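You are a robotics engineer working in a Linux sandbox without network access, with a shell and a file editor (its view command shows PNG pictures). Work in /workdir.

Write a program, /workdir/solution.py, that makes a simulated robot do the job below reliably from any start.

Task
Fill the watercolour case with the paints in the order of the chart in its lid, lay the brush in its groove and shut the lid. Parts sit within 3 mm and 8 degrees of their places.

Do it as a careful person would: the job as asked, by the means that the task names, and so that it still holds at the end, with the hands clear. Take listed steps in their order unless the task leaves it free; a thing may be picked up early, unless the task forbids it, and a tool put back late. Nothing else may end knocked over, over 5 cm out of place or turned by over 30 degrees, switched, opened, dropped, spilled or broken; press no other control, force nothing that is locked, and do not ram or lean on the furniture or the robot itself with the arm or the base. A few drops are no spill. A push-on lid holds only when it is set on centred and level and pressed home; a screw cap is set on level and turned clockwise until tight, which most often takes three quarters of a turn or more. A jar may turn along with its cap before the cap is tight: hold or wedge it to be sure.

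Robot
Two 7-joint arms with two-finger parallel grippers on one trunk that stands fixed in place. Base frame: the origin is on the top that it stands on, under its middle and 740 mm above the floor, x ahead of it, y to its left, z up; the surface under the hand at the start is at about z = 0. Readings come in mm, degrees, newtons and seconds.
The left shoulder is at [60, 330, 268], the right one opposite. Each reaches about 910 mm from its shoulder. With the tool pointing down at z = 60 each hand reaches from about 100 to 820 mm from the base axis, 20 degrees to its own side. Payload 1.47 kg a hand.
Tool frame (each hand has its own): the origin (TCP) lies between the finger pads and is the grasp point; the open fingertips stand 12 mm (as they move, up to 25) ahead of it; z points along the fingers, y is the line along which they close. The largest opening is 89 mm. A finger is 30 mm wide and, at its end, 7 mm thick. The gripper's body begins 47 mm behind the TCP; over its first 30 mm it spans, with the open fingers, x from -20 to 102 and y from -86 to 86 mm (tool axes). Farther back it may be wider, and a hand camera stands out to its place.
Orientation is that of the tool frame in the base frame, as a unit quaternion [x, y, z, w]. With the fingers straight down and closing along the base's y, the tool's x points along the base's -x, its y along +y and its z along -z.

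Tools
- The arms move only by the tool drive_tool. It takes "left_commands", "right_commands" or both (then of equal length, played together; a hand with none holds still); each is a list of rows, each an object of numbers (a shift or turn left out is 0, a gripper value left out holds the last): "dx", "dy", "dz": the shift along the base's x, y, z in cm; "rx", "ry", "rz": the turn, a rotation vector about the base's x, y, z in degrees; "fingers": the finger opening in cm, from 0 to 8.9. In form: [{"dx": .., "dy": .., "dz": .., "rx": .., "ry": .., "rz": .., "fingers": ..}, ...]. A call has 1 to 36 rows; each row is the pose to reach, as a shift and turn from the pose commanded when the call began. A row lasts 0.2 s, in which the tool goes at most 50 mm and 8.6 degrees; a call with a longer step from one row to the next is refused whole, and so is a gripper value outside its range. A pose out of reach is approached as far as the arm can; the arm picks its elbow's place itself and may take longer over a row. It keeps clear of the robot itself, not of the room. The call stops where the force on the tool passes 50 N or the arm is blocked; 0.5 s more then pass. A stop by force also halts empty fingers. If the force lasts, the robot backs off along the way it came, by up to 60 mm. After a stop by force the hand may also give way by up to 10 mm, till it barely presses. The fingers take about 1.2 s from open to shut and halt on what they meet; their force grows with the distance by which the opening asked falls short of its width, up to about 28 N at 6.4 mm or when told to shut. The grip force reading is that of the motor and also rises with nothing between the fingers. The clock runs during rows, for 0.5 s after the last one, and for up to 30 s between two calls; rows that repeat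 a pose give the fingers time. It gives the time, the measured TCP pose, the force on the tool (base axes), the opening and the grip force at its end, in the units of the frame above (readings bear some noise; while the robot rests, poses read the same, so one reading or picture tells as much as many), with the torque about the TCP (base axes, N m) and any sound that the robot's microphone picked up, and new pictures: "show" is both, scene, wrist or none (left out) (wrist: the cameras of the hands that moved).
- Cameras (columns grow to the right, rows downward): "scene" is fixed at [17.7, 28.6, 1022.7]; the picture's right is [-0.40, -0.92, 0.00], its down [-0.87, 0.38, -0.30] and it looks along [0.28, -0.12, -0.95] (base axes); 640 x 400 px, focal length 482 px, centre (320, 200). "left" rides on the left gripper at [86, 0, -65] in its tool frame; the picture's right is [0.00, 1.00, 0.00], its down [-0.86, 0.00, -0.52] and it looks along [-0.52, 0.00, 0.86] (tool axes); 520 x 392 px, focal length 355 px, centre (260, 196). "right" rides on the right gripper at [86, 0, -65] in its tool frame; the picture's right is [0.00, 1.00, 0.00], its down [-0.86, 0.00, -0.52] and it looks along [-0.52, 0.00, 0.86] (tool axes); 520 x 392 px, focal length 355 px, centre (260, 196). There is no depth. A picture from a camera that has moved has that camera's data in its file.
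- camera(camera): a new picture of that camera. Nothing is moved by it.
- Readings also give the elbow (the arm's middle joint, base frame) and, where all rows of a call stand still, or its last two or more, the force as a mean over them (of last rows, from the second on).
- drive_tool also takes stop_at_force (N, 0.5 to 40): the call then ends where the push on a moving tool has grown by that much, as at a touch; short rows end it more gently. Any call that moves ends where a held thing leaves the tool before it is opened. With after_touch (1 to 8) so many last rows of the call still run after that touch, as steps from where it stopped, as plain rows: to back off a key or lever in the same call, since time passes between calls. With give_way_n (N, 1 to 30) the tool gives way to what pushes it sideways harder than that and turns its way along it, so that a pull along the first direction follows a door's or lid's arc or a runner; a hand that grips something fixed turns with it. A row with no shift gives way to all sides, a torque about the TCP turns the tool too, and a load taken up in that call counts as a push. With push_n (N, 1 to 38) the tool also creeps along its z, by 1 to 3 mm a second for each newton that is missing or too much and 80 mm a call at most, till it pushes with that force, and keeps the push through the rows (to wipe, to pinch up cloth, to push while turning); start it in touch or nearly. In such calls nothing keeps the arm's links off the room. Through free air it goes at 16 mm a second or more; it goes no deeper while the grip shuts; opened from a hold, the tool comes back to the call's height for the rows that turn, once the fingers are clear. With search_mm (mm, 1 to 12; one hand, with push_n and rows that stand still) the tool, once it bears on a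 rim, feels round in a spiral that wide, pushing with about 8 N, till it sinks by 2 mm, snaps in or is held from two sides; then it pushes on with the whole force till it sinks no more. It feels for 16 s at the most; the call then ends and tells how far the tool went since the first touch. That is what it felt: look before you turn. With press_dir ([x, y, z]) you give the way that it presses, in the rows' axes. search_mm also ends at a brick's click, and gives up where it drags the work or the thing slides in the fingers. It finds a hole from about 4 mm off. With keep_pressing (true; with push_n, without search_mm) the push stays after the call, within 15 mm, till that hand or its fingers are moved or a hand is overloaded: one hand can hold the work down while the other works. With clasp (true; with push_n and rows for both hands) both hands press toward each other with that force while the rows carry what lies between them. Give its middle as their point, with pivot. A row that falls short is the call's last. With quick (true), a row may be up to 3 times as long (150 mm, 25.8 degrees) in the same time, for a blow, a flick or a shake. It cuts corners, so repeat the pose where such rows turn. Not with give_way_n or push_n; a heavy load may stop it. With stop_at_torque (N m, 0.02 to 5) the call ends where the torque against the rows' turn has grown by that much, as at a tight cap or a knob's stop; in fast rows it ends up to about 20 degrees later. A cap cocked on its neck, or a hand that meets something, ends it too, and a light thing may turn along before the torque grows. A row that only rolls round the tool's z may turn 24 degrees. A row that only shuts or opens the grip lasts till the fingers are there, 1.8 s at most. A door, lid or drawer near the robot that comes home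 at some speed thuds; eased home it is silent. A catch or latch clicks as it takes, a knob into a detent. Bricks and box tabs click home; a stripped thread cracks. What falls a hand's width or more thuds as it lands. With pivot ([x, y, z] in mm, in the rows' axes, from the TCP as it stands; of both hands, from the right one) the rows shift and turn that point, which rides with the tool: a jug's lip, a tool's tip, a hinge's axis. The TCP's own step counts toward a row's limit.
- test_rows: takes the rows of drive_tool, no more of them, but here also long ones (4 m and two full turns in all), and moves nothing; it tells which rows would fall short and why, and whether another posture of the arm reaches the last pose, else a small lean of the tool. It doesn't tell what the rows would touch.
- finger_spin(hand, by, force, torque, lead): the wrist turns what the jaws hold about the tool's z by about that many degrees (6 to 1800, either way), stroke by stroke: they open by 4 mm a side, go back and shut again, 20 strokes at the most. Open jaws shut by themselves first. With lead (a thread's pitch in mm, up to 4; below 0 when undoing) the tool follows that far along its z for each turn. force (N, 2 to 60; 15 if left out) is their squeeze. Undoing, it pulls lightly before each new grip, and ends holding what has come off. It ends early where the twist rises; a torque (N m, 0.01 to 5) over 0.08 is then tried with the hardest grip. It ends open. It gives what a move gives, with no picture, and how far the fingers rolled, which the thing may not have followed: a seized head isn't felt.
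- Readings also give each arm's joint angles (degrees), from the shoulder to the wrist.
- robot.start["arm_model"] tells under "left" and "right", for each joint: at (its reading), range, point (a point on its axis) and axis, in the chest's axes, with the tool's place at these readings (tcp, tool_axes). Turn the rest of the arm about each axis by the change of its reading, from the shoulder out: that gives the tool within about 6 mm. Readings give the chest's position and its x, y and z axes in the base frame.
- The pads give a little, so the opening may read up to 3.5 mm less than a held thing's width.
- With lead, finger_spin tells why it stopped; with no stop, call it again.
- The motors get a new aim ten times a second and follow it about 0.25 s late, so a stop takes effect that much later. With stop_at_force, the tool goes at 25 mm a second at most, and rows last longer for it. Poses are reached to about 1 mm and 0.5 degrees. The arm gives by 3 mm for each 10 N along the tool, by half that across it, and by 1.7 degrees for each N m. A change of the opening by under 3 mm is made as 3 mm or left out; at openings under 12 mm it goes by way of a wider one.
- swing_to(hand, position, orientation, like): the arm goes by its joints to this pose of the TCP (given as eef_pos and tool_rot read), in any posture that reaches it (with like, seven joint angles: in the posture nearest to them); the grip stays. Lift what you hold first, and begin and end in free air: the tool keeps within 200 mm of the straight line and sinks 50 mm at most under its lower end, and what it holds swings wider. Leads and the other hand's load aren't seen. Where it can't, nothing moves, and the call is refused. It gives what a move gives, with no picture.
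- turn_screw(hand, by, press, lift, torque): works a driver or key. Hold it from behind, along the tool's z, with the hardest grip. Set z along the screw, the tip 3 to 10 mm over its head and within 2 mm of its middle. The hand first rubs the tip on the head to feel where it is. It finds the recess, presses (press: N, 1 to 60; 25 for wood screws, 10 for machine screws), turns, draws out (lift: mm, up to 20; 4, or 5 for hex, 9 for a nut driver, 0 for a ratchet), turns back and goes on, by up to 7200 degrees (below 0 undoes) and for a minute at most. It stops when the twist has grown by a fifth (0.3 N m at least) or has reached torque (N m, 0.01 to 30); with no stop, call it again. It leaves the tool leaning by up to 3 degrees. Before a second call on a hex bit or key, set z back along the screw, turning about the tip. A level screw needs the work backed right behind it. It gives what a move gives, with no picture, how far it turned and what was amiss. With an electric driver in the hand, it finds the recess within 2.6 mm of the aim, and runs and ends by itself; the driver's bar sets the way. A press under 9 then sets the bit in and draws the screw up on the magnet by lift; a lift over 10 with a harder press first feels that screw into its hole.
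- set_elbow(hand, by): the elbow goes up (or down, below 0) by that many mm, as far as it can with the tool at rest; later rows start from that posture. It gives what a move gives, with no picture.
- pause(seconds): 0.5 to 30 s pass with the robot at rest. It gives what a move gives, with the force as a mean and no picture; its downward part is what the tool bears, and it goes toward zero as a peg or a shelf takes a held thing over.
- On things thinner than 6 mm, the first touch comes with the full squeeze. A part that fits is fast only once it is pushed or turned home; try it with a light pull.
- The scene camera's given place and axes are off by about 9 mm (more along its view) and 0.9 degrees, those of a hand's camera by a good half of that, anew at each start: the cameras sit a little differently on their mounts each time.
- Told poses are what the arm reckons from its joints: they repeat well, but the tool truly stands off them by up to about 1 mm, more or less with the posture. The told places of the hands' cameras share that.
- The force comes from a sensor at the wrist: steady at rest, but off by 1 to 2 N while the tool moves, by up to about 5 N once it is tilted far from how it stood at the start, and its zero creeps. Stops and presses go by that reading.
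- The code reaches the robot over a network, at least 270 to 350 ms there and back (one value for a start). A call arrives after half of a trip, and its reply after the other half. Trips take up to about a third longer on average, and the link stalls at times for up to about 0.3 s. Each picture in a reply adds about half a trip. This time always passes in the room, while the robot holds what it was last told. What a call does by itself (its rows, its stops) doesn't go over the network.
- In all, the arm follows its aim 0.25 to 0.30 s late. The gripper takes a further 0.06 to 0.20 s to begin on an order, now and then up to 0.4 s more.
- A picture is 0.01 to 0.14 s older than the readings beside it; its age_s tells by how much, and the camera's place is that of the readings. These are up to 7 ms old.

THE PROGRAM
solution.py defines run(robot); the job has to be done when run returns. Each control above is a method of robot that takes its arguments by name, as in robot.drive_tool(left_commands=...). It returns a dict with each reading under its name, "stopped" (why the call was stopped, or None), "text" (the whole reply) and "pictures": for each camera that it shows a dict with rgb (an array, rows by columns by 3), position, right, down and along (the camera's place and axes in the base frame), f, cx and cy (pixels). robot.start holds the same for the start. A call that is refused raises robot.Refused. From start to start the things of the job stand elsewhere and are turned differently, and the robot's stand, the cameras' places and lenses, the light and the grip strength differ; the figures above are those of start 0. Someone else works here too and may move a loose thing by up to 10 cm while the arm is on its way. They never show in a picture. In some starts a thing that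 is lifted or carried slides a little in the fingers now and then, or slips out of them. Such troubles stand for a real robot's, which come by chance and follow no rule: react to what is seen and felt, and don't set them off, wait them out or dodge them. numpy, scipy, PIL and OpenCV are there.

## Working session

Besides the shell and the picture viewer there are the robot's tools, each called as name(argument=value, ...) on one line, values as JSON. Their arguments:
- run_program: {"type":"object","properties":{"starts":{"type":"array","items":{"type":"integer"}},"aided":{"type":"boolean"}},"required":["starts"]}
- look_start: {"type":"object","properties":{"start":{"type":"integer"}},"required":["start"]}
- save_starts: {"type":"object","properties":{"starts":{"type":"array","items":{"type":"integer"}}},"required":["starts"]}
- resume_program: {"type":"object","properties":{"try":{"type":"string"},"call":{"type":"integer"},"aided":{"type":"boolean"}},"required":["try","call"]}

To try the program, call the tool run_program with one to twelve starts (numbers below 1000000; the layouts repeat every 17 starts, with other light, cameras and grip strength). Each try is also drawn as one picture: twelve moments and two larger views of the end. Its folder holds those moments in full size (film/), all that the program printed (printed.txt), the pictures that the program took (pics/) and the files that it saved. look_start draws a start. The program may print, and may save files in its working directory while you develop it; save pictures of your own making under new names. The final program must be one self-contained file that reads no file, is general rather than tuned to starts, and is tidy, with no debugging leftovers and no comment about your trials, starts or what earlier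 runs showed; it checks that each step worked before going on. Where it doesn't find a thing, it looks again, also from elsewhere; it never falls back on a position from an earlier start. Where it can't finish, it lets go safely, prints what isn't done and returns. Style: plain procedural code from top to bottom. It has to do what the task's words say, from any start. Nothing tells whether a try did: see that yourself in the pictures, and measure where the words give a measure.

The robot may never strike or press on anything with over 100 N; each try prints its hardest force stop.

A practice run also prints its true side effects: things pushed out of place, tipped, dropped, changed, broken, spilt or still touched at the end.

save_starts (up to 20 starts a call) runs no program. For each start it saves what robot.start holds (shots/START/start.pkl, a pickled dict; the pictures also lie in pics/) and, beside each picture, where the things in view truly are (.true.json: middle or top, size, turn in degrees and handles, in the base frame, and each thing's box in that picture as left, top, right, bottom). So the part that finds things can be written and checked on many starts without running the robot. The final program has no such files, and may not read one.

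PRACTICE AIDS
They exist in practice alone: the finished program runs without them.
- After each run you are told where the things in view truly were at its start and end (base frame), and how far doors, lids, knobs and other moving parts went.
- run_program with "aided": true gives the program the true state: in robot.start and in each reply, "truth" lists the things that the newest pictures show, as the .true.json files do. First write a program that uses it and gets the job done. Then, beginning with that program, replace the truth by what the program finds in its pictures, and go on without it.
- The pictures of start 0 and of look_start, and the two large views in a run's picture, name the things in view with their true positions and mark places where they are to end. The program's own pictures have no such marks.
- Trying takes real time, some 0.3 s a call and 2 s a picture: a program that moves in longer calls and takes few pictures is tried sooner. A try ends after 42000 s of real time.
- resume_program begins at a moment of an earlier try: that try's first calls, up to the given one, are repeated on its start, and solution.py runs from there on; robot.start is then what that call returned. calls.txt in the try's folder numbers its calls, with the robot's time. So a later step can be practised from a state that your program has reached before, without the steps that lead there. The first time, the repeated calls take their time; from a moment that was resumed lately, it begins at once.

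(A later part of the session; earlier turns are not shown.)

```bash
cd /workdir && sed -n 1,520p job.py
```

```text
# ---------------------------------------------------------------- the arms

def wrap(angle):
    return (angle + 180) % 360 - 180


def pointing_down(point, angle, lean=0.0):
    """A tool pose with the camera toward that heading; leaning lifts the camera, so it looks more steeply down."""
    return np.array(point, float), turn(Z * angle) @ turn(-Y * lean) @ POINT_DOWN


def flipped(pose):
    return pose[0], pose[1] @ turn(Z * 180)


def bearing(hand, point):
    """The heading from the shoulder to a point."""
    return heading(point - STATE["chest"] - STATE[hand]["arm"]["point"][0])


def twist_of(hand, pose):
    """How far the wrist is turned at that pose; it cannot pass through a half turn."""
    return wrap(heading(pose[1][:, 1]) + 90 - bearing(hand, pose[0]))


def arm_at(hand, joints):
    """The tool's pose at these joint angles, and each joint's point and axis."""
    arm, frame, links = STATE[hand]["arm"], (STATE["chest"], np.eye(3)), []
    for point, axis, angle in zip(arm["point"], arm["axis"], joints - arm["at"]):
        links.append((to_base(frame, point), frame[1] @ axis))
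        spin = turn(axis * angle)
        frame = compose(frame, (point - spin @ point, spin))
    return compose(frame, (arm["tcp"], arm["tool_axes"].T)), links


def posture_for(hand, pose, fold=MOST_FOLD):
    """The joint angles that reach a pose with the elbow upright, folded no more than fold, or None."""
    arm = STATE[hand]["arm"]
    signs = arm["axis"][:, 2]
    joints = np.array([bearing(hand, pose[0]) * signs[0], 0, 0, 115, 0, 65, twist_of(hand, pose) * signs[6]])
    for _ in range(25):
        tool, links = arm_at(hand, joints)
        error = np.r_[(pose[0] - tool[0]) / 5, turn_of(pose[1] @ tool[1].T)]
        if np.abs(error).max() < 0.05:
            room = np.minimum(joints - arm["range"][:, 0], arm["range"][:, 1] - joints)
            return joints if np.delete(room, 3).min() > 20 and 35 < joints[3] < fold else None
        moves = np.array([np.r_[np.radians(np.cross(axis, tool[0] - point)) / 5, axis] for point, axis in links])
        step = np.linalg.lstsq(np.delete(moves, 2, 0).T, error, rcond=1e-3)[0]
        joints = joints + np.insert(step / max(1, np.abs(step).max() / 25), 2, 0)
    return None


def hand_points(opening):
    """Points on the outside of the fingers, their links, the gripper's body and the camera, in the tool frame."""
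    half, tip = opening / 2, tip_reach(opening)
    blocks = [((-15, 0, 15), (-half - 8, 0, half + 8), (tip + 10, tip)),
              ((-15, 15), (-half - 15, half + 15), (tip - 15, tip - 35)),
              ((-12, 12), (-55 - 0.7 * half, 55 + 0.7 * half), (tip - 62, tip - 76)),
              ((-22, 10, 40), (-52, -26, 0, 26, 52), (-47, -75)),
              ((-40, 0, 40), (-50, 0, 50), (-105, -140, -200)),
              ((55, 70, 86, 102), (-17, 0, 17), (-47, -65, -85))]
    if opening < 15:
        blocks.append((range(-90, 91, 15), (0,), (BRUSH_GRIP,)))
    return np.array([(x, y, z) for xs, ys, zs in blocks for x in xs for y in ys for z in zs], float)


def within_reach(hand, pose, fold=MOST_FOLD + 10):
    """Whether the arm gets to a pose, with the hand short of the leaflet and the walls that close in on the work."""
    x, y, z = (to_base(pose, hand_points(60)) - STATE["middle"] * [1, 1, 0]).T
    return (x + np.abs(y) < 590).all() and (x < 195 + 0.6 * z).all() and posture_for(hand, pose, fold) is not None


def clears_lid(poses, opening, margin=6.0):
    lid, low, high = lid_box(STATE["case"], margin)
    points = to_local(lid, np.concatenate([to_base(pose, hand_points(opening)) for pose in poses]))
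    return not ((points > low) & (points < high)).all(1).any()


# ---------------------------------------------------------------- moving

def steps_through(hand, start, poses, stride):
    """Poses from start through the given ones, close enough together to be rows."""
    steps = []
    for goal in poses:
        a, b = (bearing(hand, pose[0]) + twist_of(hand, pose) for pose in (start, goal))
        lean = turn(-Z * a) @ start[1]
        tilt = turn_of(turn(-Z * b) @ goal[1] @ lean.T)
        count = max(1, np.linalg.norm(goal[0] - start[0]) / stride, (abs(b - a) + np.linalg.norm(tilt)) / 7.5)
        for f in np.linspace(0, 1, int(np.ceil(count)) + 1)[1:]:
            steps.append((start[0] + f * (goal[0] - start[0]), turn(Z * (a + f * (b - a))) @ turn(f * tilt) @ lean))
        start = goal
    return steps


def row_for(start, pose, opening=None):
    shift, spin = (pose[0] - start[0]) / 10, turn_of(pose[1] @ start[1].T)
    row = dict(zip(("dx", "dy", "dz", "rx", "ry", "rz"), map(float, np.r_[shift, spin])))
    return row if opening is None else dict(row, fingers=float(opening) / 10)


def tool_now(hand):
    return tool_pose(STATE["reply"], hand)


def opening_now(hand):
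    return STATE["reply"][hand + "_width"]


def holds(hand):
    """Whether the fingers are shut on a thing as wide as the one that they took."""
    width = STATE[hand]["load"]
    return bool(width) and -4 < opening_now(hand) - width < 2 and STATE["reply"][hand + "_grip_force"] > 8


def drive(hand, steps, openings, show=False, **options):
    """Play the steps as rows. True if the hand got to the last one."""
    todo = list(zip(steps, openings))
    while todo:
        start, count = STATE[hand]["aim"], 1
        while count < min(36, len(todo)) and gap_between(start, todo[count][0])[1] < 150:
            count += 1
        part, todo = todo[:count], todo[count:]
        if show and not todo:
            options["show"] = "wrist"
        rows = [row_for(start, pose, opening) for pose, opening in part]
        STATE["reply"] = reply = STATE["robot"].drive_tool(**{hand + "_commands": rows}, **options)
        goal, now = part[-1][0], tool_now(hand)
        distance, angle = gap_between(goal, now)
        if reply["stopped"] or distance > 4 or angle > 2.5 or "push_n" in options:
            STATE[hand]["aim"] = now
            return False
        free = np.linalg.norm(reply[hand + "_force"]) < 2
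        STATE[hand]["aim"] = nudge(goal, 0.3 * free * np.r_[now[0] - goal[0], turn_of(now[1] @ goal[1].T)])
    return True


def move(hand, *poses, opening=None, stride=30.0, show=False, **options):
    steps = steps_through(hand, STATE[hand]["aim"], poses, stride)
    steps += steps[-1:] * show
    return drive(hand, steps, [opening] * len(steps), show, **options)


def feel_to(hand, pose, force, stride=4.0, opening=None):
    """Go slowly toward a pose and stop at a touch. Gives the distance that is left."""
    move(hand, pose, opening=opening, stride=stride, stop_at_force=force)
    return gap_between(tool_now(hand), pose)[0]


def lift(hand, by, show=False):
    move(hand, raised(STATE[hand]["aim"], by), show=show)


def grip_shut(hand, width):
    """Shut the fingers on a thing of that width. True if they hold it."""
    drive(hand, [STATE[hand]["aim"]], [max(width - 8, 0)])
    STATE[hand]["load"] = width
    return holds(hand)


def grip_open(hand, opening):
    drive(hand, [STATE[hand]["aim"]], [opening])
    STATE[hand]["load"] = None


def hand_view(hand):
    """The picture that came with the last move, or else a new one."""
    reply = STATE["reply"]
    if hand not in (reply.get("pictures") or {}):
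        reply = dict(reply, pictures=STATE["robot"].camera(camera=hand)["pictures"])
    return view_of(reply, hand)


def route(hand, goal, height, opening):
    """Waypoints to a pose: up, across at that height at least, and down; round or over the lid if it is in the way."""
    start, case = STATE[hand]["aim"], STATE["case"]
    height = max(height, min(start[0][2], goal[0][2]))

    def in_front(pose):
        x, y, z = to_local(case, pose[0])
        return to_base(case, (x, min(y, -5), z)), pose[1]

    for z, detour in ((height, False), (height, True), (max(height, 175), False)):
        a, b = at_height(start, max(z, start[0][2])), at_height(goal, max(z, goal[0][2]))
        way = [a, in_front(a), in_front(b), b] if detour else [a, b]
        if clears_lid(steps_through(hand, a, way[1:], 10.0), max(opening, opening_now(hand))):
            break
    way = [start] + way + [goal]
    return [b for a, b in zip(way, way[1:]) if b is goal or sum(gap_between(a, b)) > 1]


def swing_arm(hand, pose):
    """Take the arm by its joints to a pose, with the elbow upright. True if it went."""
    joints = posture_for(hand, pose)
    if joints is None:
        return False
    try:
        STATE["reply"] = STATE["robot"].swing_to(hand=hand, position=pose[0].tolist(), like=joints.tolist(),
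                                                 orientation=Rotation.from_matrix(pose[1]).as_quat().tolist())
    except STATE["robot"].Refused as refusal:
        log("swing refused", refusal)
        return False
    STATE[hand]["aim"] = pose if gap_between(pose, tool_now(hand))[0] < 2 else tool_now(hand)
    return not STATE["reply"]["stopped"]


def follow(hand, poses, opening=None, show=False):
    """Go through the poses piece by piece, righting the elbow, which drifts aside as the wrist turns."""
    steps = steps_through(hand, STATE[hand]["aim"], poses, 30.0)
    while steps:
        start, held = STATE[hand]["aim"], holds(hand)
        askew = not -8 < STATE["reply"][hand + "_joint angles"][2] < 25
        if askew and start[0][2] > 78 and clears_lid([start], opening_now(hand), 12):
            swing_arm(hand, start)
        count = 1
        while count < len(steps) and abs(twist_of(hand, steps[count]) - twist_of(hand, start)) < 40:
            count += 1
        part, steps = steps[:count], steps[count:]
        last = show and not steps
        if not drive(hand, part + part[-1:] * last, [opening] * (count + last), last):
            if STATE["reply"]["stopped"] and holds(hand) == held:
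                move(hand, start)
            return False
    return True


def travel(hand, goal, height, opening=None, show=False):
    """Go to a pose through free air, with the other hand out of the way. True if the hand got there."""
    if not within_reach(hand, goal):
        return False
    if not STATE[OTHER[hand]]["parked"]:
        park(OTHER[hand])
    STATE[hand]["parked"] = False
    return follow(hand, route(hand, goal, height, opening or 0), opening, show)


def park(hand):
    """Take a hand to its own side, out of the other's way."""
    spot = STATE["middle"] * [1, 1, 0] + [60, 320 * SIDE[hand], 185]
    follow(hand, route(hand, pointing_down(spot, bearing(hand, spot) - 60), 140, 0))
    STATE[hand]["parked"] = True


def viewpoint(hand, point, angle, distance, lean):
    """The tool pose that has a point in the picture's middle, as near to that heading as the wrist allows."""
    way = bearing(hand, point)
    axes = pointing_down(point, way + np.clip(wrap(angle - way), -140, 140), lean)[1]
    return point - distance * (axes @ MOUNT[1])[:, 2] - axes @ MOUNT[0], axes


def look_at(hand, point, angle=180.0, distance=290.0, lean=12.0):
    """A view with that point in its middle, or None if the hand cannot get there."""
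    goal = viewpoint(hand, point, angle, distance, lean)
    return hand_view(hand) if travel(hand, goal, 150, None if holds(hand) else 89, show=True) else None


def lengthwise(hand):
    """The heading along the case that the hand's wrist takes with ease."""
    angle = heading(STATE["case"][1][:, 0])
    return angle if abs(wrap(angle - bearing(hand, STATE["case"][0]))) < 145 else angle + 180


def hands_for(point):
    return HANDS if point[1] > STATE["case"][0][1] else HANDS[::-1]


def tool_for(pose, grip):
    """Where the tool must be for a thing that it holds at grip to be at pose."""
    axes = pose[1] @ grip[1].T
    return pose[0] - axes @ grip[0], axes


def grip_on(hand, pose, axis):
    """A thing's pose in the hand, once the fingers have centred it and squared that axis to them."""
    origin, axes = relative(tool_now(hand), pose)
    across = axes[:, axis] * np.sign(axes[1, axis])
    return origin * [1, 0, 1], Rotation.align_vectors([Y], [across])[0].as_matrix() @ axes


def give_up(reason):
    raise RuntimeError(reason)


# ---------------------------------------------------------------- finding things

def search_case(hand):
    """Look for the case with the scene camera, then from above with a hand. Sets its rough pose."""
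    score, pose = spot_case(view_of(STATE["robot"].camera(camera="scene"), "scene"))
    log("scene case", score, pose[0])
    spots = [pose[0]] if score > 0.4 else []
    spots += [np.array([x, y, TRAY_TOP]) for x in (300, 220) for y in (0, 150 * SIDE[hand], -150 * SIDE[hand])]
    for spot in spots:
        STATE["case"] = spot, turn(Z * -90)
        if "chart" not in STATE:
            STATE["middle"] = spot
        view = look_at(hand, spot, distance=360)
        score, pose = spot_case(view) if view else (0, None)
        log("hand case", score, pose and pose[0])
        if score > 0.55:
            STATE["case"] = fit_pose([view], case_edges, pose, [9, 9, 1e-3, 1e-3, 1e-3, 3], (5, 3))[0]
            return
    give_up("the case was not found")


def study_case(hand):
    """View the case from several sides to calibrate the hand's camera. Gives the chart's colours."""
    for least_share in (0.82, 0.72, 0.62):
        case, along = STATE["case"], lengthwise(hand)
        facing = heading(-case[1][:, 1])
        looks = (((0, 45, 45), facing, 265, 3), ((0, -40, 0), facing, 250, 20),
                 ((0, -10, 0), along, 300, 0), ((0, -20, 0), along, 230, 0))
        views = [view for point, *way in looks for view in [look_at(hand, to_base(case, point), *way)] if view]
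        score, pose = spot_case(views[0]) if len(views) > 2 else (0, None)
        if score > 0.5 and apart(pose, case) < 30:
            pose = calibrate(hand, views, pose)
            shares = [fit_pose([view], case_edges, pose, [0.5, 0.5, 0.5, 0.1, 0.1, 0.2], (2,))[1] for view in views]
            log("calibrated", hand, pose[0], heading(pose[1][:, 0]), STATE[hand]["mount"][0], shares)
            note_white(views[0], pose)
            readings = [[read_swatch(view, pose, k) for view in views] for k in range(len(WELLS))]
            log("swatches in sight", [[int(c is not None) for c in colours] for colours in readings])
            readings = [[colour for colour in colours if colour is not None] for colours in readings]
            if min(shares) > least_share and all(readings):
                STATE["case"], STATE["middle"] = pose, pose[0]
                return [colours[0] for colours in readings]
        search_case(hand)
    give_up("the case could not be measured")


def track_case(view):
    """The case's pose in this view if it is about where it was, else None."""
    for reaches in ((4, 2), (14, 8, 4, 2)):
        pose, share, count = fit_pose([view], case_edges, STATE["case"], [5, 5, 1, 0.15, 0.15, 3], reaches)
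        log("case fit", pose[0] - STATE["case"][0], share, count)
        if share > 0.6 and count > 25:
            STATE["case"] = np.r_[pose[0][:2], TRAY_TOP], turn(Z * heading(pose[1][:, 0]))
            return pose[0], STATE["case"][1]
    return None


def view_case(hand, facing=False):
    """Look at the case afresh, along it or facing it, wherever it stands now; gives the view."""
    for _ in range(3):
        view = look_at(hand, STATE["case"][0], 180 if facing else lengthwise(hand), distance=260)
        if view:
            score, pose = spot_case(view)
            log("view case", score, pose[0])
            if score > 0.45 and apart(pose, STATE["case"]) > 8:
                STATE["case"] = pose
            if track_case(view):
                return view
        search_case(hand)
    give_up("the case was lost")


def views_round(near=None, aslant=False):
    """Views of the table all round the case, those about a point first; aslant, the things' sides show too."""
    middle = STATE["case"][0]
    spots = [middle + [x, y, 0] for x, ys in ((40, (255, -255)), (0, (0,)), (-90, (200, -200)), (130, (200, -200)),
                                              (20, (390, -390)), (-110, (0,))) for y in ys]
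    steep, slanted = [(180, 12)], [(-90, -8), (90, -8), (180, -8)] * aslant
    looks = []
    if near is not None:
        spots.sort(key=lambda spot: np.linalg.norm(spot - near))
        looks = [(np.r_[near[:2], TRAY_TOP], way) for way in steep + slanted]
    looks += [(spot, way) for way in steep + slanted[:2] for spot in spots]
    for spot, (angle, lean) in looks:
        hand = hands_for(spot)[0]
        view = look_at(hand, spot, angle, lean=lean) or look_at(hand, spot, -90, lean=lean)
        if view:
            yield view


def survey():
    """Note where the paint for each swatch lies, as far as it is seen. Gives the brush's pose if that is seen."""
    paints, brush, chart = [], None, STATE["chart"]
    for count, view in enumerate(views_round(), 1):
        for paint in spot_paints(view, STATE["case"]):
            others = [p for p in paints if apart(p["pose"], paint["pose"]) > 16]
            if all(p["worth"] < paint["worth"] for p in paints if apart(p["pose"], paint["pose"]) <= 16):
                paints = others + [paint]
        brush = brush or spot_brush(view, STATE["case"])
        gaps = np.array([[colour_gap(p["colour"], swatch) for p in paints] for swatch in chart]).reshape(len(chart), -1)
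        pairs = zip(*linear_sum_assignment(np.minimum(gaps, MATCH + 1)))
        STATE["places"] = {k: paints[j]["pose"] for k, j in pairs if gaps[k, j] < MATCH}
        log("survey", [(p["pose"][0].round(), p["colour"].round(2)) for p in paints], "\n", gaps.round(1), brush and brush[0])
        if count >= 2 and len(STATE["places"]) == len(chart):
            break
    return brush


def paint_in(view, k):
    """The pose of the paint in this view that goes with swatch k, or None."""
    best = MATCH, None
    for paint in spot_paints(view, STATE["case"], STATE["chart"][k]):
        pose, gaps = paint["pose"], [colour_gap(paint["colour"], swatch) for swatch in STATE["chart"]]
        log("seen", k, pose[0], pose[1][2], paint["colour"], np.round(gaps, 1), paint["worth"])
        x, y, z = to_local(STATE["case"], pose[0])
        if any(np.hypot(*(WELLS[j, :2] - (x, y))) < 7 and z < 12 for j in STATE["filled"]):
            continue
        if any(j != k and apart(pose, place) < 10 and gaps[j] < gaps[k] + 1 for j, place in STATE["places"].items()):
            continue
        if gaps[k] < min(best[0], min(gaps) + 0.7):
            best = gaps[k], pose
    return best[1]


def hunt(find, near, what, aslant=False):
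    """Look round until find(view) gives a pose."""
    log("HUNT", what, near)
    for view in views_round(near, aslant):
        pose = find(view)
        if pose:
            return pose
    give_up(what + " was not found")


# ---------------------------------------------------------------- the paints into their wells

def is_upright(pose):
    return pose[1][2, 2] > 0.8


def grasps_for(pose):
    """The ways to take a paint from above, the best first: which of its axes the fingers close along, and the tool's
    pose. A paint that has tipped over is best taken with the hand leaning toward its cake, so as to right it later."""
    grasps = []
    for axis in (1, 0, 2):
        if abs(pose[1][2, axis]) < 0.6:
            first = (heading(pose[1][:, axis]) + 90) % 180 - 180
            for angle in (first, first + 180):
                to_cake = turn(Z * angle)[:, 0] @ pose[1][:, 2]
                rights = not is_upright(pose) and axis != 2 and to_cake > -0.5
                for lean in (-20, 0)[not rights:]:
                    tool = moved(pointing_down(pose[0], angle, lean), -Z * PAINT_GRIP)
                    grasps.append((not rights, axis, tool))
    return [grasp[1:] for grasp in sorted(grasps, key=lambda grasp: grasp[0])]


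def like_grasp(pose, tool):
    """Of the ways to take a paint, the one nearest to that tool pose."""
    return min(grasps_for(pose), key=lambda grasp: gap_between(grasp[1], tool)[1])


def pick_paint(k, pose, misses):
    """Take the paint for swatch k. Gives the hand and the grip; or None and the paint's pose if it is seen elsewhere."""
    swatch = STATE["chart"][k]
    grasps = [(axis, tool) for axis, tool in grasps_for(pose)
              if clears_lid([tool, moved(tool, -Z * 30)], PAINT[axis] + 12, 3)]
    skip = misses // 2 % max(len(grasps), 1)
    for hand, (axis, grasp) in [(h, g) for g in grasps[skip:] + grasps[:skip] for h in hands_for(pose[0])]:
        first = moved(pointing_down(pose[0] + Z * (PAINT_GRIP + 85), heading(grasp[1][:, 0])), -X * 40)
        if within_reach(hand, grasp) and travel(hand, first, 110, opening=60, show=True):
            break
    else:
        give_up("paint %d lies out of reach" % (k + 1))
    views = [hand_view(hand)]
    seen = paint_in(views[0], k) or pose
    if apart(seen, pose) > 15 or seen[1][:, 2] @ pose[1][:, 2] < 0.5:
        return None, seen
    axis, grasp = like_grasp(seen, grasp)
    move(hand, moved(grasp, -Z * 32), opening=PAINT[axis] + 12, show=True)
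    views.append(hand_view(hand))
    lean = 1.5 if np.abs(seen[1][2]).max() > 0.997 else 10
    pose, share, _ = fit_pose(views, paint_edges(swatch), seen, [5, 5, 6, lean, lean, 3], (8, 4, 2))
    log("pick fit", pose[0], heading(pose[1][:, 0]), pose[1][2], share, likeness(views[1], pose, swatch))
    if share < 0.6 or likeness(views[1], pose, swatch) < 0.06:
        return None, paint_in(views[1], k)
    axis, grasp = like_grasp(pose, grasp)
    move(hand, moved(grasp, -Z * 14))
    left = feel_to(hand, grasp, 5)
    log("pick left", left)
    if left < 3.5 and grip_shut(hand, PAINT[axis]):
        return hand, grip_on(hand, pose, axis)
    grip_open(hand, PAINT[axis] + 12)
    lift(hand, 45)
    return None, None


def swing_of(grip):
    """How far the hand must lean for the paint in it to be upright."""
    up = grip[1][:, 2]
    return (np.degrees(np.arctan2(up[0], -up[2])) + 135) % 360 - 135 if abs(up[1]) < 0.5 else 0.0


def fits_well(grip):
    """Whether a paint held like this can go into a well: by its ends, and about upright."""
    return abs(grip[1][1, 1]) > 0.9 and abs(swing_of(grip)) < 18


def measure_grip(view, swatch, grip):
    """Where the held paint sits between the fingers; it may have slid or swung since it was taken."""
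    tool = view["tool"]
    for slides, swings in (([0], [0]), (np.arange(-8, 8.1, 2), np.arange(-50, 51, 10))):
        guesses = [compose(tool, nudge(grip, np.array([x, 0, z, 0, swing, 0])))
                   for x in slides for z in slides for swing in swings]
        for guess in sorted(guesses, key=lambda pose: -likeness(view, pose, swatch))[:4]:
            pose, share, count = fit_pose([view], paint_edges(swatch, "held"), guess, [3, 1, 3, 0.2, 8, 0.3],
                                          (5, 3, 2), tool[1], halo=0.05)
            g = relative(tool, pose)
            log("grip", g[0], turn_of(g[1] @ POINT_DOWN), share, count)
            if share > 0.85 and count > 45 and likeness(view, pose, swatch) > 0.05:
                return relative(tool, pose)
    return None


def set_down(hand, lean):
    """Put what the hand holds on a bare place, with the hand leaning that far."""
    near = STATE["case"][0] + [30, 260 * SIDE[hand], 0]
    view = look_at(hand, near, distance=240)
    if view and holds(hand):
        spot = bare_spot(view, near)
        log("SET DOWN", spot, lean)
        for angle in np.array([-90, -60, -120, -30]) * SIDE[hand] if lean > 20 else (-90, 90):
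            low = moved(pointing_down(np.r_[spot[:2], 3], angle, lean), -Z * PAINT_GRIP)
            if within_reach(hand, low, MOST_FOLD) and travel(hand, raised(low, 40), 130):
                feel_to(hand, low, 3)
                break
    if holds(hand) and tool_now(hand)[0][2] > 60:
        feel_to(hand, at_height(STATE[hand]["aim"], 20), 3, stride=5)
```

```bash
cd /workdir && sed -n 520,800p job.py; cat devtail.py; cat h.py; cat t19.py
```

```text
        feel_to(hand, at_height(STATE[hand]["aim"], 20), 3, stride=5)
    grip_open(hand, opening_now(hand) + 14)
    move(hand, moved(STATE[hand]["aim"], -Z * 25), raised(moved(STATE[hand]["aim"], -Z * 25), 50))


def paint_sits(views, k, case):
    """Whether the views show the paint for swatch k down in its well."""
    swatch, seat = STATE["chart"][k], compose(case, PAINT_SEATS[k])
    spread = [3, 3, 0.3, 0.5, 0.5, 4] if len(views) == 1 else [3, 3, 3, 6, 6, 4]
    pose, share, _ = fit_pose(views, paint_edges(swatch, "seated"), seat, spread, (5, 3, 2))
    offset, angle = relative(seat, pose)[0], gap_between(seat, pose)[1]
    gap = min(colour_gap(colour_of(view, pose), swatch) for view in views)
    log("sits", k, offset, turn_of(relative(seat, pose)[1]), share, gap)
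    return share > 0.7 and np.abs(offset).max() < 2.2 and angle < 7 and gap < MATCH + 0.5


def lower_into_well(hand, target, search):
    """Lower the held paint till it bears. True if it went to the bottom of the well."""
    move(hand, raised(target, 9))
    feel_to(hand, raised(target, -2.5), 5, stride=1.5)
    log("INSERT", to_local((target[0], STATE["case"][1]), tool_now(hand)[0]), STATE["reply"][hand + "_force"])
    if search and holds(hand) and tool_now(hand)[0][2] > target[0][2] + 2:
        drive(hand, [STATE[hand]["aim"]] * 2, [None] * 2, push_n=4, search_mm=2, press_dir=[0, 0, -1])
        log("SEARCH", to_local((target[0], STATE["case"][1]), tool_now(hand)[0]), STATE["reply"][hand + "_force"])
    return tool_now(hand)[0][2] < target[0][2] + 2


def place_paint(hand, k, grip):
    """Set the held paint into well k. True if it is seen to sit there; else it is put down, or it has fallen."""
    swatch = STATE["chart"][k]
    if grip[1][0, 0] < 0:
        grip = flipped(grip)
    if not within_reach(hand, tool_for(compose(STATE["case"], PAINT_SEATS[k]), grip)):
        grip = flipped(grip)
    for attempt in range(7):
        if not fits_well(grip):
            break
        over = raised(tool_for(compose(STATE["case"], PAINT_SEATS[k]), grip), 19)
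        if not travel(hand, over, 82, show=True) or not holds(hand):
            break
        view = hand_view(hand)
        measured, case = measure_grip(view, swatch, grip), track_case(view)
        if not measured:
            break
        grip = measured
        if not case:
            view_case(hand)
            continue
        target = tool_for(compose(case, PAINT_SEATS[k]), grip)
        if apart(target, over) < 8 and fits_well(grip) and lower_into_well(hand, target, attempt >= 2):
            grip_open(hand, 38)
            lift(hand, 45, show=True)
            view = hand_view(hand)
            STATE["filled"].add(k)
            if paint_sits([view], k, track_case(view) or case):
                return True
            STATE["filled"].discard(k)
            return False
    if holds(hand):
        set_down(hand, np.clip(swing_of(grip), -20, 58))
    return False


def fill_well(k):
    pose, misses = STATE["places"].pop(k, None), 0
    near = compose(STATE["case"], PAINT_SEATS[k])[0]
    for _ in range(14):
        pose = pose or hunt(lambda view: paint_in(view, k), near, "paint %d" % (k + 1), aslant=True)
        hand, result = pick_paint(k, pose, misses)
        if not hand:
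            near, pose, misses = pose[0], result, misses + (result is None)
        elif place_paint(hand, k, result):
            return
        else:
            near, pose, misses = to_base(tool_now(hand), Z * 45), None, 0
    give_up("paint %d could not be set in" % (k + 1))


# ---------------------------------------------------------------- the brush into its groove

def brush_grasp(pose, style):
    """The tool pose for the brush; the style says which end the camera is over and how far the hand is rolled."""
    end, roll = style
    tool = pointing_down(to_base(pose, X * BRUSH_HOLD_X[end]), heading(pose[1][:, 0]) + 180 * (end == "butt"))
    return moved((tool[0], tool[1] @ turn(X * roll)), -Z * BRUSH_GRIP)


def pick_brush(pose):
    """Take the brush by its handle. Gives the hand and the grip; or None and its pose if it is seen elsewhere."""
    seat = compose(STATE["case"], BRUSH_SEAT)
    for hand, style in [(hand, (end, roll)) for hand in hands_for(pose[0]) for end in ("tip", "butt")
                        for roll in (0, 7, -7, 14, -14, 22, -22)]:
        grasp = brush_grasp(pose, style)
        if (within_reach(hand, grasp, MOST_FOLD - 2) and within_reach(hand, brush_grasp(seat, (style[0], 0)))
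                and travel(hand, moved(grasp, (15, 30 * np.sign(grasp[1][0, 1]), -110)), 130, 70, show=True)):
            break
    else:
        give_up("the brush lies out of reach")
    views = [hand_view(hand)]
    seen = spot_brush(views[0], STATE["case"]) or pose
    if apart(seen, pose) > 15 or gap_between(brush_grasp(seen, style), grasp)[1] > 15:
        return None, seen
    move(hand, moved(brush_grasp(seen, style), (10, 0, -45)), opening=60, show=True)
    views.append(hand_view(hand))
    pose, share, count = fit_pose(views, brush_edges, seen, [5, 5, 10, 1e-3, 4, 3], (14, 8, 4, 2), seen[1], halo=1.0)
    log("brush fit", style, pose[0], heading(pose[1][:, 0]), pose[1][2, 0] * 57.3, share, count)
    if share < 0.55:
        return None, None
    grasp = brush_grasp(pose, style)
    move(hand, moved(grasp, -Z * 16), opening=26)
    left = feel_to(hand, grasp, 5)
    log("brush left", left)
    if left < 3.5 and grip_shut(hand, 2 * BRUSH_RADIUS):
        return hand, grip_on(hand, pose, 1)
    grip_open(hand, 26)
    lift(hand, 45)
    return None, None


def measure_brush(view, grip):
    """Where the held brush sits between the fingers. A slight swing is passed over: the groove levels it."""
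    tool, best = view["tool"], (0.35, grip)
    for swing in (0, 10, -10, 18, -18, 28, -28):
        guess = compose(tool, compose((Z * BRUSH_GRIP, turn(Y * swing)), (grip[0] - Z * BRUSH_GRIP, grip[1])))
        spread = [6, 0.5, 1.0, 1e-3, 3, 0.3] if swing else [6, 0.5, 2.0, 1e-3, 0.5, 0.3]
        pose, share, count = fit_pose([view], brush_edges, guess, spread, (20, 12, 6, 3, 2), tool[1], halo=1.0)
        fitted = relative(tool, pose)
        log("brush grip", fitted[0], turn_of(fitted[1] @ grip[1].T), share, count)
        if not swing or gap_between(fitted, grip)[1] > 8:
            best = max(best, (share - 0.12 * bool(swing), fitted), key=lambda fit: fit[0])
    return best[1]


def brush_sits(views, case):
    """Whether the views show the brush down in its groove."""
    seat = compose(case, BRUSH_SEAT)
    spread = [5, 3, 0.3, 1e-3, 0.3, 2] if len(views) == 1 else [5, 3, 3, 1e-3, 1, 2]
    pose, share, _ = fit_pose(views, brush_edges, seat, spread, (8, 4, 2), seat[1], halo=1.0)
    distance, angle = gap_between(seat, pose)
    log("brush sits", relative(seat, pose)[0], turn_of(relative(seat, pose)[1]), share)
    return share > 0.55 and distance < 2.8 and angle < 4


def place_brush(hand, grip):
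    """Lay the held brush into its groove. True if it is seen to lie there."""
    for _ in range(4):
        over = raised(tool_for(compose(STATE["case"], BRUSH_SEAT), grip), 22)
        if not travel(hand, over, 135, show=True) or not holds(hand):
            break
        view = hand_view(hand)
        grip, case = measure_brush(view, grip), track_case(view)
        if not case:
            view_case(hand)
            continue
        target = tool_for(compose(case, BRUSH_SEAT), grip)
        if apart(target, over) < 6 and gap_between(target, over)[1] < 4:
            move(hand, raised(target, 10))
            log("brush in", feel_to(hand, target, 3, stride=1.5))
            lift(hand, 0.7)
            grip_open(hand, 19)
            lift(hand, 45)
            STATE["brush_laid"] = True
            view = view_case(hand)
            STATE["brush_laid"] = brush_sits([view], STATE["case"])
            return STATE["brush_laid"]
    if holds(hand):
        set_down(hand, 0)
    return False


def lay_brush(pose):
    near = STATE["case"][0]
    for _ in range(10):
        pose = pose or hunt(lambda view: spot_brush(view, STATE["case"]), near, "the brush")
        hand, result = pick_brush(pose)
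        if not hand:
            near, pose = pose[0], result
        elif place_brush(hand, result):
            return
        else:
            near, pose = tool_now(hand)[0], None
    give_up("the brush could not be laid in")


def check_tray(hand):
    """Look at the filled tray from two sides, and set right whatever does not sit in its place."""
    for _ in range(3):
        views = [view_case(hand, facing) for facing in (True, False)]
        case = fit_pose(views, case_edges, STATE["case"], [2, 2, 1, 0.15, 0.15, 1], (3, 2))[0]
        amiss = [k for k in range(len(WELLS)) if not paint_sits(views, k, case)]
        STATE["brush_laid"] = brush_sits(views, case)
        if not amiss and STATE["brush_laid"]:
            return
        for k in amiss:
            STATE["filled"].discard(k)
            fill_well(k)
        if not STATE["brush_laid"]:
            lay_brush(None)
    give_up("not everything sits in its place")


# ---------------------------------------------------------------- the lid

def astride_lid(case, angle):
    """The tool pose and opening with one finger under the lid's free edge and the other loosely behind it."""
    lean = np.clip(90 - angle, -15, 35)
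    slant = np.radians(abs(90 - angle - lean))
    opening = LID_THICKNESS / np.cos(slant) + 12 * np.tan(slant) + 9
    axes = case[1] @ turn(X * lean) @ POINT_DOWN
    edge = to_base(lid_pose(case, angle), (0, -LID_LENGTH - 1, 0))
    slack, depth = np.interp(angle, [40, 90], [0.5, 4]), np.interp(angle, [10, 60], [10, 14])
    return (edge - axes @ [0, opening / 2 - slack, tip_reach(opening) - depth], axes), opening


def ease_lid_down(hand):
    """Draw the lid forward and lower it on a finger, then slip the finger out."""
    arc, openings = zip(*[astride_lid(STATE["case"], angle) for angle in np.linspace(LID_OPEN, 9, 36)])
    outward = arc[-1][1][:, 1]
    ways = [way for way in (arc, [flipped(pose) for pose in arc]) if all(within_reach(hand, p) for p in way[::7])]
    if not ways or not travel(hand, moved(ways[0][0], -Z * 35), 170, opening=openings[0] + 10):
        return
    if feel_to(hand, ways[0][0], 4, opening=openings[0] + 6) < 4:
        log("arc", drive(hand, ways[0], openings, stop_at_force=20), STATE["reply"][hand + "_force"])
        move(hand, nudge(STATE[hand]["aim"], np.r_[10 * outward, 0, 0, 0]), stride=1.0)
    back = moved(STATE[hand]["aim"], -Z * 40)
    move(hand, back, raised(back, 25))


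def press_lid(hand):
    """Press on the lid's top. True if it stands at the height of a shut lid."""
    top = pointing_down(to_base(STATE["case"], (0, -28, LID_THICKNESS + tip_reach(20))), lengthwise(hand))
    if not travel(hand, raised(top, 25), 100, opening=20):
        return False
    feel_to(hand, raised(top, -12), 8, stride=2.5)
    height = tool_now(hand)[0][2] - top[0][2]
    log("lid top", height, STATE["reply"][hand + "_force"])
    lift(hand, 60, show=True)
    return -9 < height < 1


# ---------------------------------------------------------------- the job

def left_to_do():
    things = ["paint %d" % (k + 1) for k in range(len(WELLS)) if k not in STATE["filled"]]
    return ", ".join(things + ["the brush"] * (not STATE["brush_laid"]) + ["the lid"])


def run(robot):
    STATE.clear()
    STATE.update(robot=robot, reply=robot.start, chest=np.array(robot.start["chest position"], float),
                 filled=set(), brush_laid=False)
    for hand in HANDS:
        arm = {name: np.array(value, float) for name, value in robot.start["arm_model"][hand].items()}
        STATE[hand] = {"arm": arm, "mount": MOUNT, "white": np.ones(3, np.float32), "aim": tool_now(hand),
                       "parked": True, "load": None}
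    try:
        search_case("left")
        STATE["chart"] = np.mean([study_case(hand) for hand in HANDS], 0)
        log("chart", STATE["chart"].T)
        brush = survey()
        for k in range(len(WELLS)):
            fill_well(k)
        lay_brush(brush)
        far_hand = "left" if STATE["case"][0][1] < 0 else "right"  # the nearer arm cannot fold up enough
        check_tray(far_hand)
        for hand in (far_hand, far_hand, OTHER[far_hand]):
            ease_lid_down(hand)
            if press_lid(hand):
                break
            view_case(hand)
        else:
            give_up("the lid would not shut")
    except (RuntimeError, robot.Refused) as trouble:
        print("Stopped: %s. Not done: %s." % (trouble, left_to_do()))
    for hand in HANDS:
        if holds(hand):
            set_down(hand, 0)
        park(hand)


# ---- development wrapper
import pickle, traceback
np.set_printoptions(precision=2, suppress=True, linewidth=200)
_LOG = []
_LINES = []
def log(*a):
    _LINES.append("%6.1f " % STATE["reply"]["t"] + " ".join("%.2f" % x if isinstance(x, (float, np.floating)) else str(np.round(x, 2)) if isinstance(x, list) and x and isinstance(x[0], float) else str(x) for x in a))
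class _Spy:
    def __init__(s, r): s.r = r; s.start = r.start; s.Refused = r.Refused; s.n = 0
    def __getattr__(s, name):
        def f(**kw):
            out = getattr(s.r, name)(**kw); s.n += 1
            if name != "test_rows":
                extra = [l[:170] for l in out["text"].split("\n") if l and not l.startswith(("left_", "right_", "chest", "t:")) and "joints allow" not in l and "changed by as much" not in l]
                if out.get("stopped"): extra.append("STOPPED " + str(out["stopped"])[:100])
                for h in HANDS:
                    q = out.get(h + "_joint angles")
                    if q and q != _Q.get(h):
                        if name == "swing_to" or not -22 < q[2] < 40 or abs(q[6]) > 158 or q[3] > 179: extra.append("%s q %s" % (h, np.round(q).astype(int)))
                        _Q[h] = q
                extra = [l for l in extra if l != "taken" and "changed by as much" not in l]
                if extra: log("   ! call", s.n, name, extra)
            if out.get("pictures"):
                keep = {k: v for k, v in out.items() if k != "text"}; keep["pictures"] = {k: dict(v) for k, v in out["pictures"].items()}
                for k, v in STATE["reply"].items():
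                    if k != "text": keep.setdefault(k, v)
                _LOG.append(dict(n=s.n, st=keep, case=STATE.get("case"), filled=list(STATE["filled"]), brush_laid=STATE["brush_laid"], cal={h: dict(STATE[h]) for h in HANDS}, chart=STATE.get("chart")))
                t = [(x["name"].split()[0 if "paint" in x["name"] else -1], x["centre"], x.get("yaw", x.get("now")), x.get("tilt")) for x in out.get("truth", []) if "board" not in x["name"] and "leaflet" not in x["name"]]
                moved = [x for x in t if _SEEN.get(x[0]) != x]
                _SEEN.update({x[0]: x for x in t})
                log("   pic", len(_LOG) - 1, "call", s.n, list(out["pictures"]), moved or "")
            return out
        return f
_SEEN = {}; _Q = {}
_run = run
def run(robot):
    try:
        _run(_Spy(robot))
    except Exception:
        _LINES.append(traceback.format_exc()); print(traceback.format_exc()[-600:])
    open("log.txt", "w").write("\n".join(_LINES) + "\n")
    for e in _LOG:
        for p in e["st"]["pictures"].values():
            p["rgb"] = cv2.imencode(".png", np.asarray(p["rgb"]))[1]
    pickle.dump(_LOG, open("log.pkl", "wb"))
import numpy as np, pickle, cv2, sys
np.set_printoptions(precision=2, suppress=True, linewidth=200)
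exec(open('vision.py').read()); exec(open('job.py').read())
from dev import loadlog, montage
def log(*a): print(*[np.round(x,2) if isinstance(x,(float,np.floating,list)) else x for x in a])
def setup(e, cam=None):
    STATE.clear(); STATE.update(case=e['case'], filled=list(e['filled']), brush_laid=e['brush_laid'], chart=e['chart'], reply=e['st'])
    for h in HANDS: STATE[h]=dict(e['cal'][h])
    return view_of(e['st'], cam or list(e['st']['pictures'])[0])
def draw(view, pts, col=(0,255,0), im=None, sc=3):
    if im is None: im=cv2.resize(view['rgb'].astype(np.uint8),None,fx=sc,fy=sc,interpolation=cv2.INTER_CUBIC)
    for p in project(view,pts): cv2.circle(im,tuple(np.round((p+0.5)*sc-0.5).astype(int)),1,col,-1)
    return im
exec(open('h.py').read())
import glob,re
for run in sorted(glob.glob('runs/02[01]_*')):
    name=run.split('/')[1]
    txt=open(run+'/log.txt').read().split('\n')
    i=[n for n,l in enumerate(txt) if ' sits 1 ' in l and ' sits 0 ' in txt[n-1]][0]
    pics=[int(re.search(r'pic (\d+)',l).group(1)) for l in txt[:i] if '  pic ' in l][-2:]
    L=pickle.load(open(run+'/log.pkl','rb'))
    print(name)
    for j in pics:
        e=L[j]
        for p in e['st']['pictures'].values(): p['rgb']=cv2.imdecode(p['rgb'],-1)
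        v=setup(e); c=[x for x in e['st']['truth'] if x['name']=='watercolour case'][0]
        case,share,n=fit_pose([v],case_edges,STATE['case'],[5,5,3,1,1,3],(6,4,2))
        out=[]
        for k in range(7):
            seat=compose(case,PAINT_SEATS[k])
            pose,sh,_=fit_pose([v],paint_edges(STATE['chart'][k],'seated'),seat,[3,3,0.3,0.5,0.5,4],(5,3,2))
            out.append("%4.1f %4.1f %.2f"%(*relative(seat,pose)[0][:2],sh))
        pose,sh,_=fit_pose([v],brush_edges,compose(case,BRUSH_SEAT),[5,3,0.3,1e-3,0.3,2],(8,4,2),case[1],halo=1.0)
        print('  age %.2f'%p.get('age_s',-1),(case[0]-[*c['centre'][:2],25]).round(1),turn_of(case[1])[:2].round(1),'%.2f'%share,' | '.join(out),'| B',relative(compose(case,BRUSH_SEAT),pose)[0][:2].round(1),'%.2f'%sh)
```

```bash
cd /workdir && ls runs | tail -20; grep -v hardest runs/021_start9/log.txt | cut -c1-220 | grep -v "case fit\|^.*seen " | head -150
```

```text
016_start13
017_start13
018_start0
019_start0
020_start13
020_start15
020_start16
020_start2
021_start1
021_start10
021_start11
021_start12
021_start14
021_start3
021_start4
021_start5
021_start6
021_start7
021_start8
021_start9
   0.0    pic 0 call 1 ['scene'] [('case', [301.0, -112.0, 17.0], -89.0, 0), ('yellow', [291.0, 201.0, 17.0], -87.0, 0), ('orange', [329.0, -329.0, 17.0], -101.0, 0), ('red', [384.0, 161.0, 17.0], -79.0, 0), ('purple', [
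   0.0 scene case 0.77 [ 300. -116.   25.]
   0.0    pic 1 call 2 ['left'] 
   4.2 hand case 0.81 [ 292. -116.   25.]
   4.2    pic 2 call 3 ['left'] 
   7.5    pic 3 call 4 ['left'] 
  14.3    pic 4 call 7 ['left'] 
  16.2    pic 5 call 8 ['left'] 
  18.3 calibrated left [ 300.65 -112.47   25.  ] -88.92 [ 79.89   1.21 -59.12] [0.98 0.99 0.96 0.97]
  18.3 swatches in sight [[1, 0, 1, 0], [1, 0, 1, 0], [1, 0, 1, 0], [1, 0, 1, 0], [1, 0, 1, 0], [1, 0, 1, 0], [1, 0, 1, 0]]
  39.2    ! call 16 swing_to ['right q [ 28 -38   0 146   2  72 -85]']
  42.6    pic 6 call 18 ['right'] 
  44.5    pic 7 call 19 ['right'] 
  46.6    ! call 20 swing_to ['left q [ 40 -27 -17 149  -9  57 -52]', 'right q [  40  -16   -2  141   12   72 -149]']
  56.6    ! call 25 swing_to ['left q [ 40 -27 -17 149  -9  57 -52]', 'right q [ 39 -44   1 159  -3  57  26]']
  62.6    pic 8 call 28 ['right'] 
  64.6    pic 9 call 29 ['right'] 
  66.7 calibrated right [ 300.28 -113.14   25.  ] -88.93 [ 91.03  -7.   -69.17] [1.   0.99 0.97 0.99]
  66.7 swatches in sight [[1, 0, 0, 0], [1, 0, 0, 0], [1, 0, 0, 0], [1, 0, 0, 0], [1, 0, 1, 1], [1, 0, 1, 1], [1, 0, 1, 0]]
  66.7 chart [[1.02 0.96 0.8  0.4  0.12 0.14 0.43]
 [0.82 0.43 0.11 0.19 0.3  0.5  0.26]
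 [0.   0.03 0.11 0.56 0.72 0.22 0.12]]
  66.7    ! call 30 swing_to ['right q [ 37 -32   3 158   2  54 127]']
  72.7    ! call 32 swing_to ['right q [  7 -40   2 160   1  59  92]']
  76.3    ! call 34 swing_to ['left q [ 22 -26   0 149   0  57 -60]', 'right q [ -3 -28 -16 150  -8  58  67]']
  80.0    ! call 36 swing_to ['left q [  28  -27   -2  147    6   61 -105]']
  81.3    pic 10 call 37 ['left'] 
  84.0 survey [(array([386., 162.,  12.]), array([0.77, 0.21, 0.16], dtype=float32)), (array([291., 202.,  12.]), array([1.08, 0.89, 0.25], dtype=float32)), (array([384., 223.,  12.]), array([0.35, 0.46, 0.77], dtype=flo
 [[4.7 1.  6.8 4.  4.8]
 [2.3 3.7 6.4 3.4 5.7]
 [0.7 5.3 6.  3.4 6.1]
 [6.7 8.2 3.1 3.8 4.8]
 [7.7 8.8 1.4 5.3 4.9]
 [7.1 7.2 4.8 5.7 3.6]
 [3.3 5.  5.1 3.8 5.2]] None
  90.1    ! call 40 swing_to ['right q [-19 -27   0 150   0  57  60]']
  95.4    pic 11 call 43 ['right'] 
  96.9 survey [(array([386., 162.,  12.]), array([0.77, 0.21, 0.16], dtype=float32)), (array([291., 202.,  12.]), array([1.08, 0.89, 0.25], dtype=float32)), (array([384., 223.,  12.]), array([0.35, 0.46, 0.77], dtype=flo
 [[4.7 1.  6.8 4.  4.8 2.7 7.7 3.5 6.1]
 [2.3 3.7 6.4 3.4 5.7 1.3 7.6 2.9 4.8]
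 [0.7 5.3 6.  3.4 6.1 2.2 7.2 2.7 4. ]
 [6.7 8.2 3.1 3.8 4.8 5.9 5.2 4.2 1.5]
 [7.7 8.8 1.4 5.3 4.9 6.6 3.5 5.2 3.5]
 [7.1 7.2 4.8 5.7 3.6 5.8 4.5 3.9 4.3]
 [3.3 5.  5.1 3.8 5.2 2.9 6.  0.9 3.2]] [ 258.3  -362.09   25.17]
 106.5    ! call 48 swing_to ['right q [ 20 -58   0 165   3  62 -12]']
 110.0    ! call 50 swing_to ['right q [ 23 -50   0 160  10  63 -57]']
 113.6    ! call 52 swing_to ['right q [ 30 -39  -2 153  12  67 -97]']
 116.9    pic 12 call 54 ['right'] 
 118.7 survey [(array([386., 162.,  12.]), array([0.77, 0.21, 0.16], dtype=float32)), (array([291., 202.,  12.]), array([1.08, 0.89, 0.25], dtype=float32)), (array([384., 223.,  12.]), array([0.35, 0.46, 0.77], dtype=flo
 [[4.7 1.  6.8 4.8 7.7 3.5 6.1 2.9 4.6]
 [2.3 3.7 6.4 5.7 7.6 2.9 4.8 0.6 4.3]
 [0.7 5.3 6.  6.1 7.2 2.7 4.  2.8 4.5]
 [6.7 8.2 3.1 4.8 5.2 4.2 1.5 7.3 4.1]
 [7.7 8.8 1.4 4.9 3.5 5.2 3.5 8.  5.8]
 [7.1 7.2 4.8 3.6 4.5 3.9 4.3 7.1 6.5]
 [3.3 5.  5.1 5.2 6.  0.9 3.2 3.1 4.7]] [ 258.3  -362.09   25.17]
 135.4    pic 13 call 62 ['left'] 
 137.7 survey [(array([384., 223.,  12.]), array([0.35, 0.46, 0.77], dtype=float32)), (array([ 404., -356.,   14.]), array([0.19, 0.59, 0.65], dtype=float32)), (array([ 399., -298.,   14.]), array([0.48, 0.33, 0.25], dty
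 [[6.8 7.7 3.5 6.1 2.9 4.6 5.1 0.7 5.5]
 [6.4 7.6 2.9 4.8 0.6 4.3 2.6 3.9 6.1]
 [6.  7.2 2.7 4.  2.8 4.5 1.1 6.1 6. ]
 [3.1 5.2 4.2 1.5 7.3 4.1 7.2 9.  5.3]
 [1.4 3.5 5.2 3.5 8.  5.8 8.1 9.6 5.3]
 [4.8 4.5 3.9 4.3 7.1 6.5 7.6 8.  1.6]
 [5.1 6.  0.9 3.2 3.1 4.7 4.2 5.7 4.8]] [ 258.3  -362.09   25.17]
 141.5    pic 14 call 64 ['left'] 
 143.8    pic 15 call 65 ['left'] 
 145.8 pick fit [291.47 200.84  16.79] 93.24 [-0.03  0.    1.  ] 0.94 0.60
 148.8 pick left 0.85
 150.8    pic 16 call 69 ['left'] [('yellow', [310.0, -34.0, 45.0], -89.0, 2)]
 154.2 grip [-0.67 -0.25 24.24] [ 0.   -0.93  0.  ] 1.00 76
 158.2 INSERT [ 0.2  -0.19 -0.07] [0.  0.5 0.3]
 159.7    pic 17 call 73 ['left'] [('yellow', [310.0, -35.0, 27.0], -89.0, 0)]
 161.2 sits 0 [ 0.41 -0.32 -0.02] [-0.07 -0.17  0.01] 1.00 0.95
 161.2    ! call 74 swing_to ['left q [ 54   6   1 134   0  40 -34]', 'right q [-42 -30  22 150  13  58  49]']
 168.5    ! call 77 swing_to ['left q [ 37 -27 -14 149  -7  57 -54]', 'right q [  1 -29   1 162   1  48  98]']
 170.4    pic 18 call 78 ['right'] 
 171.8    pic 19 call 79 ['right'] 
 173.8 pick fit [ 328.54 -329.85   16.67] 79.46 [-0.02  0.01  1.  ] 1.00 0.74
 176.8 pick left 0.30
 179.0    pic 20 call 83 ['right'] [('orange', [312.0, -59.0, 46.0], -89.0, 1)]
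 182.9 grip [ 0.15 -0.32 23.91] [ 0.01 -0.   -0.03] 1.00 76
 186.2 INSERT [-0.16  0.06  4.92] [0.  0.7 0.1]
 186.2    pic 21 call 86 ['right'] [('orange', [311.0, -60.0, 46.0], -89.0, 0)]
 187.7 grip [ 0.2  -0.33 23.89] [ 0.02  0.37 -0.07] 1.00 76
 191.5 INSERT [-0.02  0.04  0.5 ] [ 0.1 -0.1  0.5]
 193.0    pic 22 call 90 ['right'] [('orange', [311.0, -60.0, 27.0], -89.0, 0)]
 194.5 sits 1 [-0.21  0.28  0.07] [-0.05 -0.38  0.09] 1.00 0.69
 194.5    ! call 91 swing_to ['left q [ 37 -27 -14 149  -7  57 -54]', 'right q [ 42  -6   5 149   1  38 135]']
 199.9    ! call 93 swing_to ['right q [ 15 -33  -1 158  -1  55  98]']
 204.4    ! call 95 swing_to ['left q [ 22 -26   0 149   0  57 -60]', 'right q [  2 -29 -20 150 -12  58  70]']
 205.8    pic 23 call 96 ['left'] 
 207.7    pic 24 call 97 ['left'] 
 209.7 pick fit [384.3  160.73  16.65] 101.57 [-0.02 -0.    1.  ] 0.99 0.70
 212.7 pick left 0.62
 214.9    pic 25 call 101 ['left'] [('red', [311.0, -87.0, 45.0], -89.0, 1)]
 219.5 grip [-0.24 -0.22 23.93] [ 0.04 -1.75 -0.1 ] 1.00 76
 223.7 INSERT [-0.26  0.09 -0.08] [-0.4  0.5  0.4]
 225.0    pic 26 call 105 ['left'] [('red', [311.0, -87.0, 27.0], -89.0, 0)]
 226.5 sits 2 [ 0.54 -0.19 -0.02] [ 0.04 -0.3  -0.04] 1.00 0.72
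 230.5    ! call 107 swing_to ['left q [ 20 -26   3 149   2  57 -62]', 'right q [-19 -28   0 150   0  57  60]']
 232.0    pic 27 call 108 ['right'] 
 234.2    pic 28 call 109 ['right'] 
 236.2 pick fit [ 395.81 -419.14   17.3 ] 88.32 [-0.01 -0.    1.  ] 1.00 0.33
 239.2 pick left 0.48
 244.8    ! call 114 swing_to ['left q [ 20 -26   3 149   2  57 -62]', 'right q [ 25 -27  -1 170   0  38 114]']
 246.4    pic 29 call 115 ['right'] [('purple', [312.0, -111.0, 44.0], -89.0, 1)]
 248.8 grip [-0.41 -0.32 24.22] [-0.01 -0.63  0.01] 1.00 76
 251.9 INSERT [-0.15 -0.41  5.37] [ 0.4  0.  -0.1]
 251.9    pic 30 call 118 ['right'] [('purple', [312.0, -112.0, 45.0], -89.0, 1)]
 253.4 grip [-0.44 -0.32 24.26] [ 0.01 -0.57 -0.04] 1.00 76
 257.2 INSERT [-0.02  0.35  0.51] [0.1 0.3 0.7]
 258.6    pic 31 call 122 ['right'] [('purple', [312.0, -112.0, 27.0], -89.0, 0)]
 260.1 sits 3 [0.12 0.63 0.06] [-0.04 -0.4   0.22] 1.00 1.14
 263.0    ! call 124 swing_to ['right q [  8 -34   1 158   1  56  92]']
 266.5    pic 32 call 126 ['left'] 
 268.4    pic 33 call 127 ['left'] [('blue', [331.0, 177.0, 17.0], -90.0, 0)]
 270.5 pick fit [382.18 220.54  16.29] 92.30 [-0.02  0.01  1.  ] 0.46 0.00
 270.5    pic 34 call 128 ['left'] 
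 272.9    pic 35 call 129 ['left'] 
 275.1 pick fit [330.96 176.1   17.16] 89.91 [-0.01  0.01  1.  ] 0.99 0.51
 278.1 pick left 0.52
 280.1    pic 36 call 133 ['left'] [('blue', [312.0, -138.0, 45.0], -89.0, 1)]
 284.7 grip [-0.83 -0.24 24.91] [ 0.02 -0.96 -0.05] 1.00 76
 289.0 INSERT [-0.15  0.51 -0.08] [-0.3  0.3  0.2]
 290.9    pic 37 call 137 ['left'] [('blue', [312.0, -139.0, 27.0], -89.0, 0)]
 292.5 sits 4 [ 0.7   0.31 -0.02] [-0.02 -0.51  0.05] 0.99 1.11
 295.9    pic 38 call 139 ['left'] 
 297.4    pic 39 call 140 ['left'] 
 299.5 pick fit [281.92 126.    17.26] 75.02 [-0.04 -0.    1.  ] 0.97 0.38
 302.6 pick left 0.38
 304.8    pic 40 call 144 ['left'] [('green', [313.0, -164.0, 45.0], -89.0, 2)]
 308.6 grip [-0.95 -0.24 24.81] [-0.02 -0.34  0.05] 1.00 76
 312.6 INSERT [-0.18 -0.01  0.09] [-0.2  0.2  0.3]
 314.1    pic 41 call 148 ['left'] [('green', [313.0, -164.0, 27.0], -89.0, 0)]
 315.7 sits 5 [0.14 0.15 0.01] [ 0.02 -0.51  0.12] 1.00 1.31
 320.0    ! call 150 swing_to ['left q [ 18 -26   4 149   2  57 -62]', 'right q [-19 -28   0 150   0  57  60]']
 321.5    pic 42 call 151 ['right'] 
 324.2    pic 43 call 152 ['right'] 
 326.3 pick fit [ 397.9  -299.71   16.84] 104.92 [-0.02 -0.    1.  ] 1.00 0.34
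 329.4 pick left 0.44
 331.4    pic 44 call 156 ['right'] [('brown', [313.0, -189.0, 46.0], -89.0, 1)]
 334.9 grip [-0.36 -0.34 24.1 ] [ 0.02 -0.78 -0.05] 1.00 76
 338.0 INSERT [-0.13  0.91  5.93] [0.6 0.1 0.5]
 338.0    pic 45 call 159 ['right'] [('brown', [312.0, -190.0, 45.0], -89.0, 1)]
 339.7 grip [-0.34 -0.34 24.1 ] [ 0.02 -0.62 -0.06] 1.00 76
 342.7 INSERT [-0.11 -0.51  5.93] [ 0.5 -0.3  0.1]
 342.7    pic 46 call 162 ['right'] [('brown', [313.0, -190.0, 45.0], -89.0, 0)]
 344.2 grip [-0.36 -0.32 24.02] [ 0.01 -1.06 -0.04] 1.00 76
```

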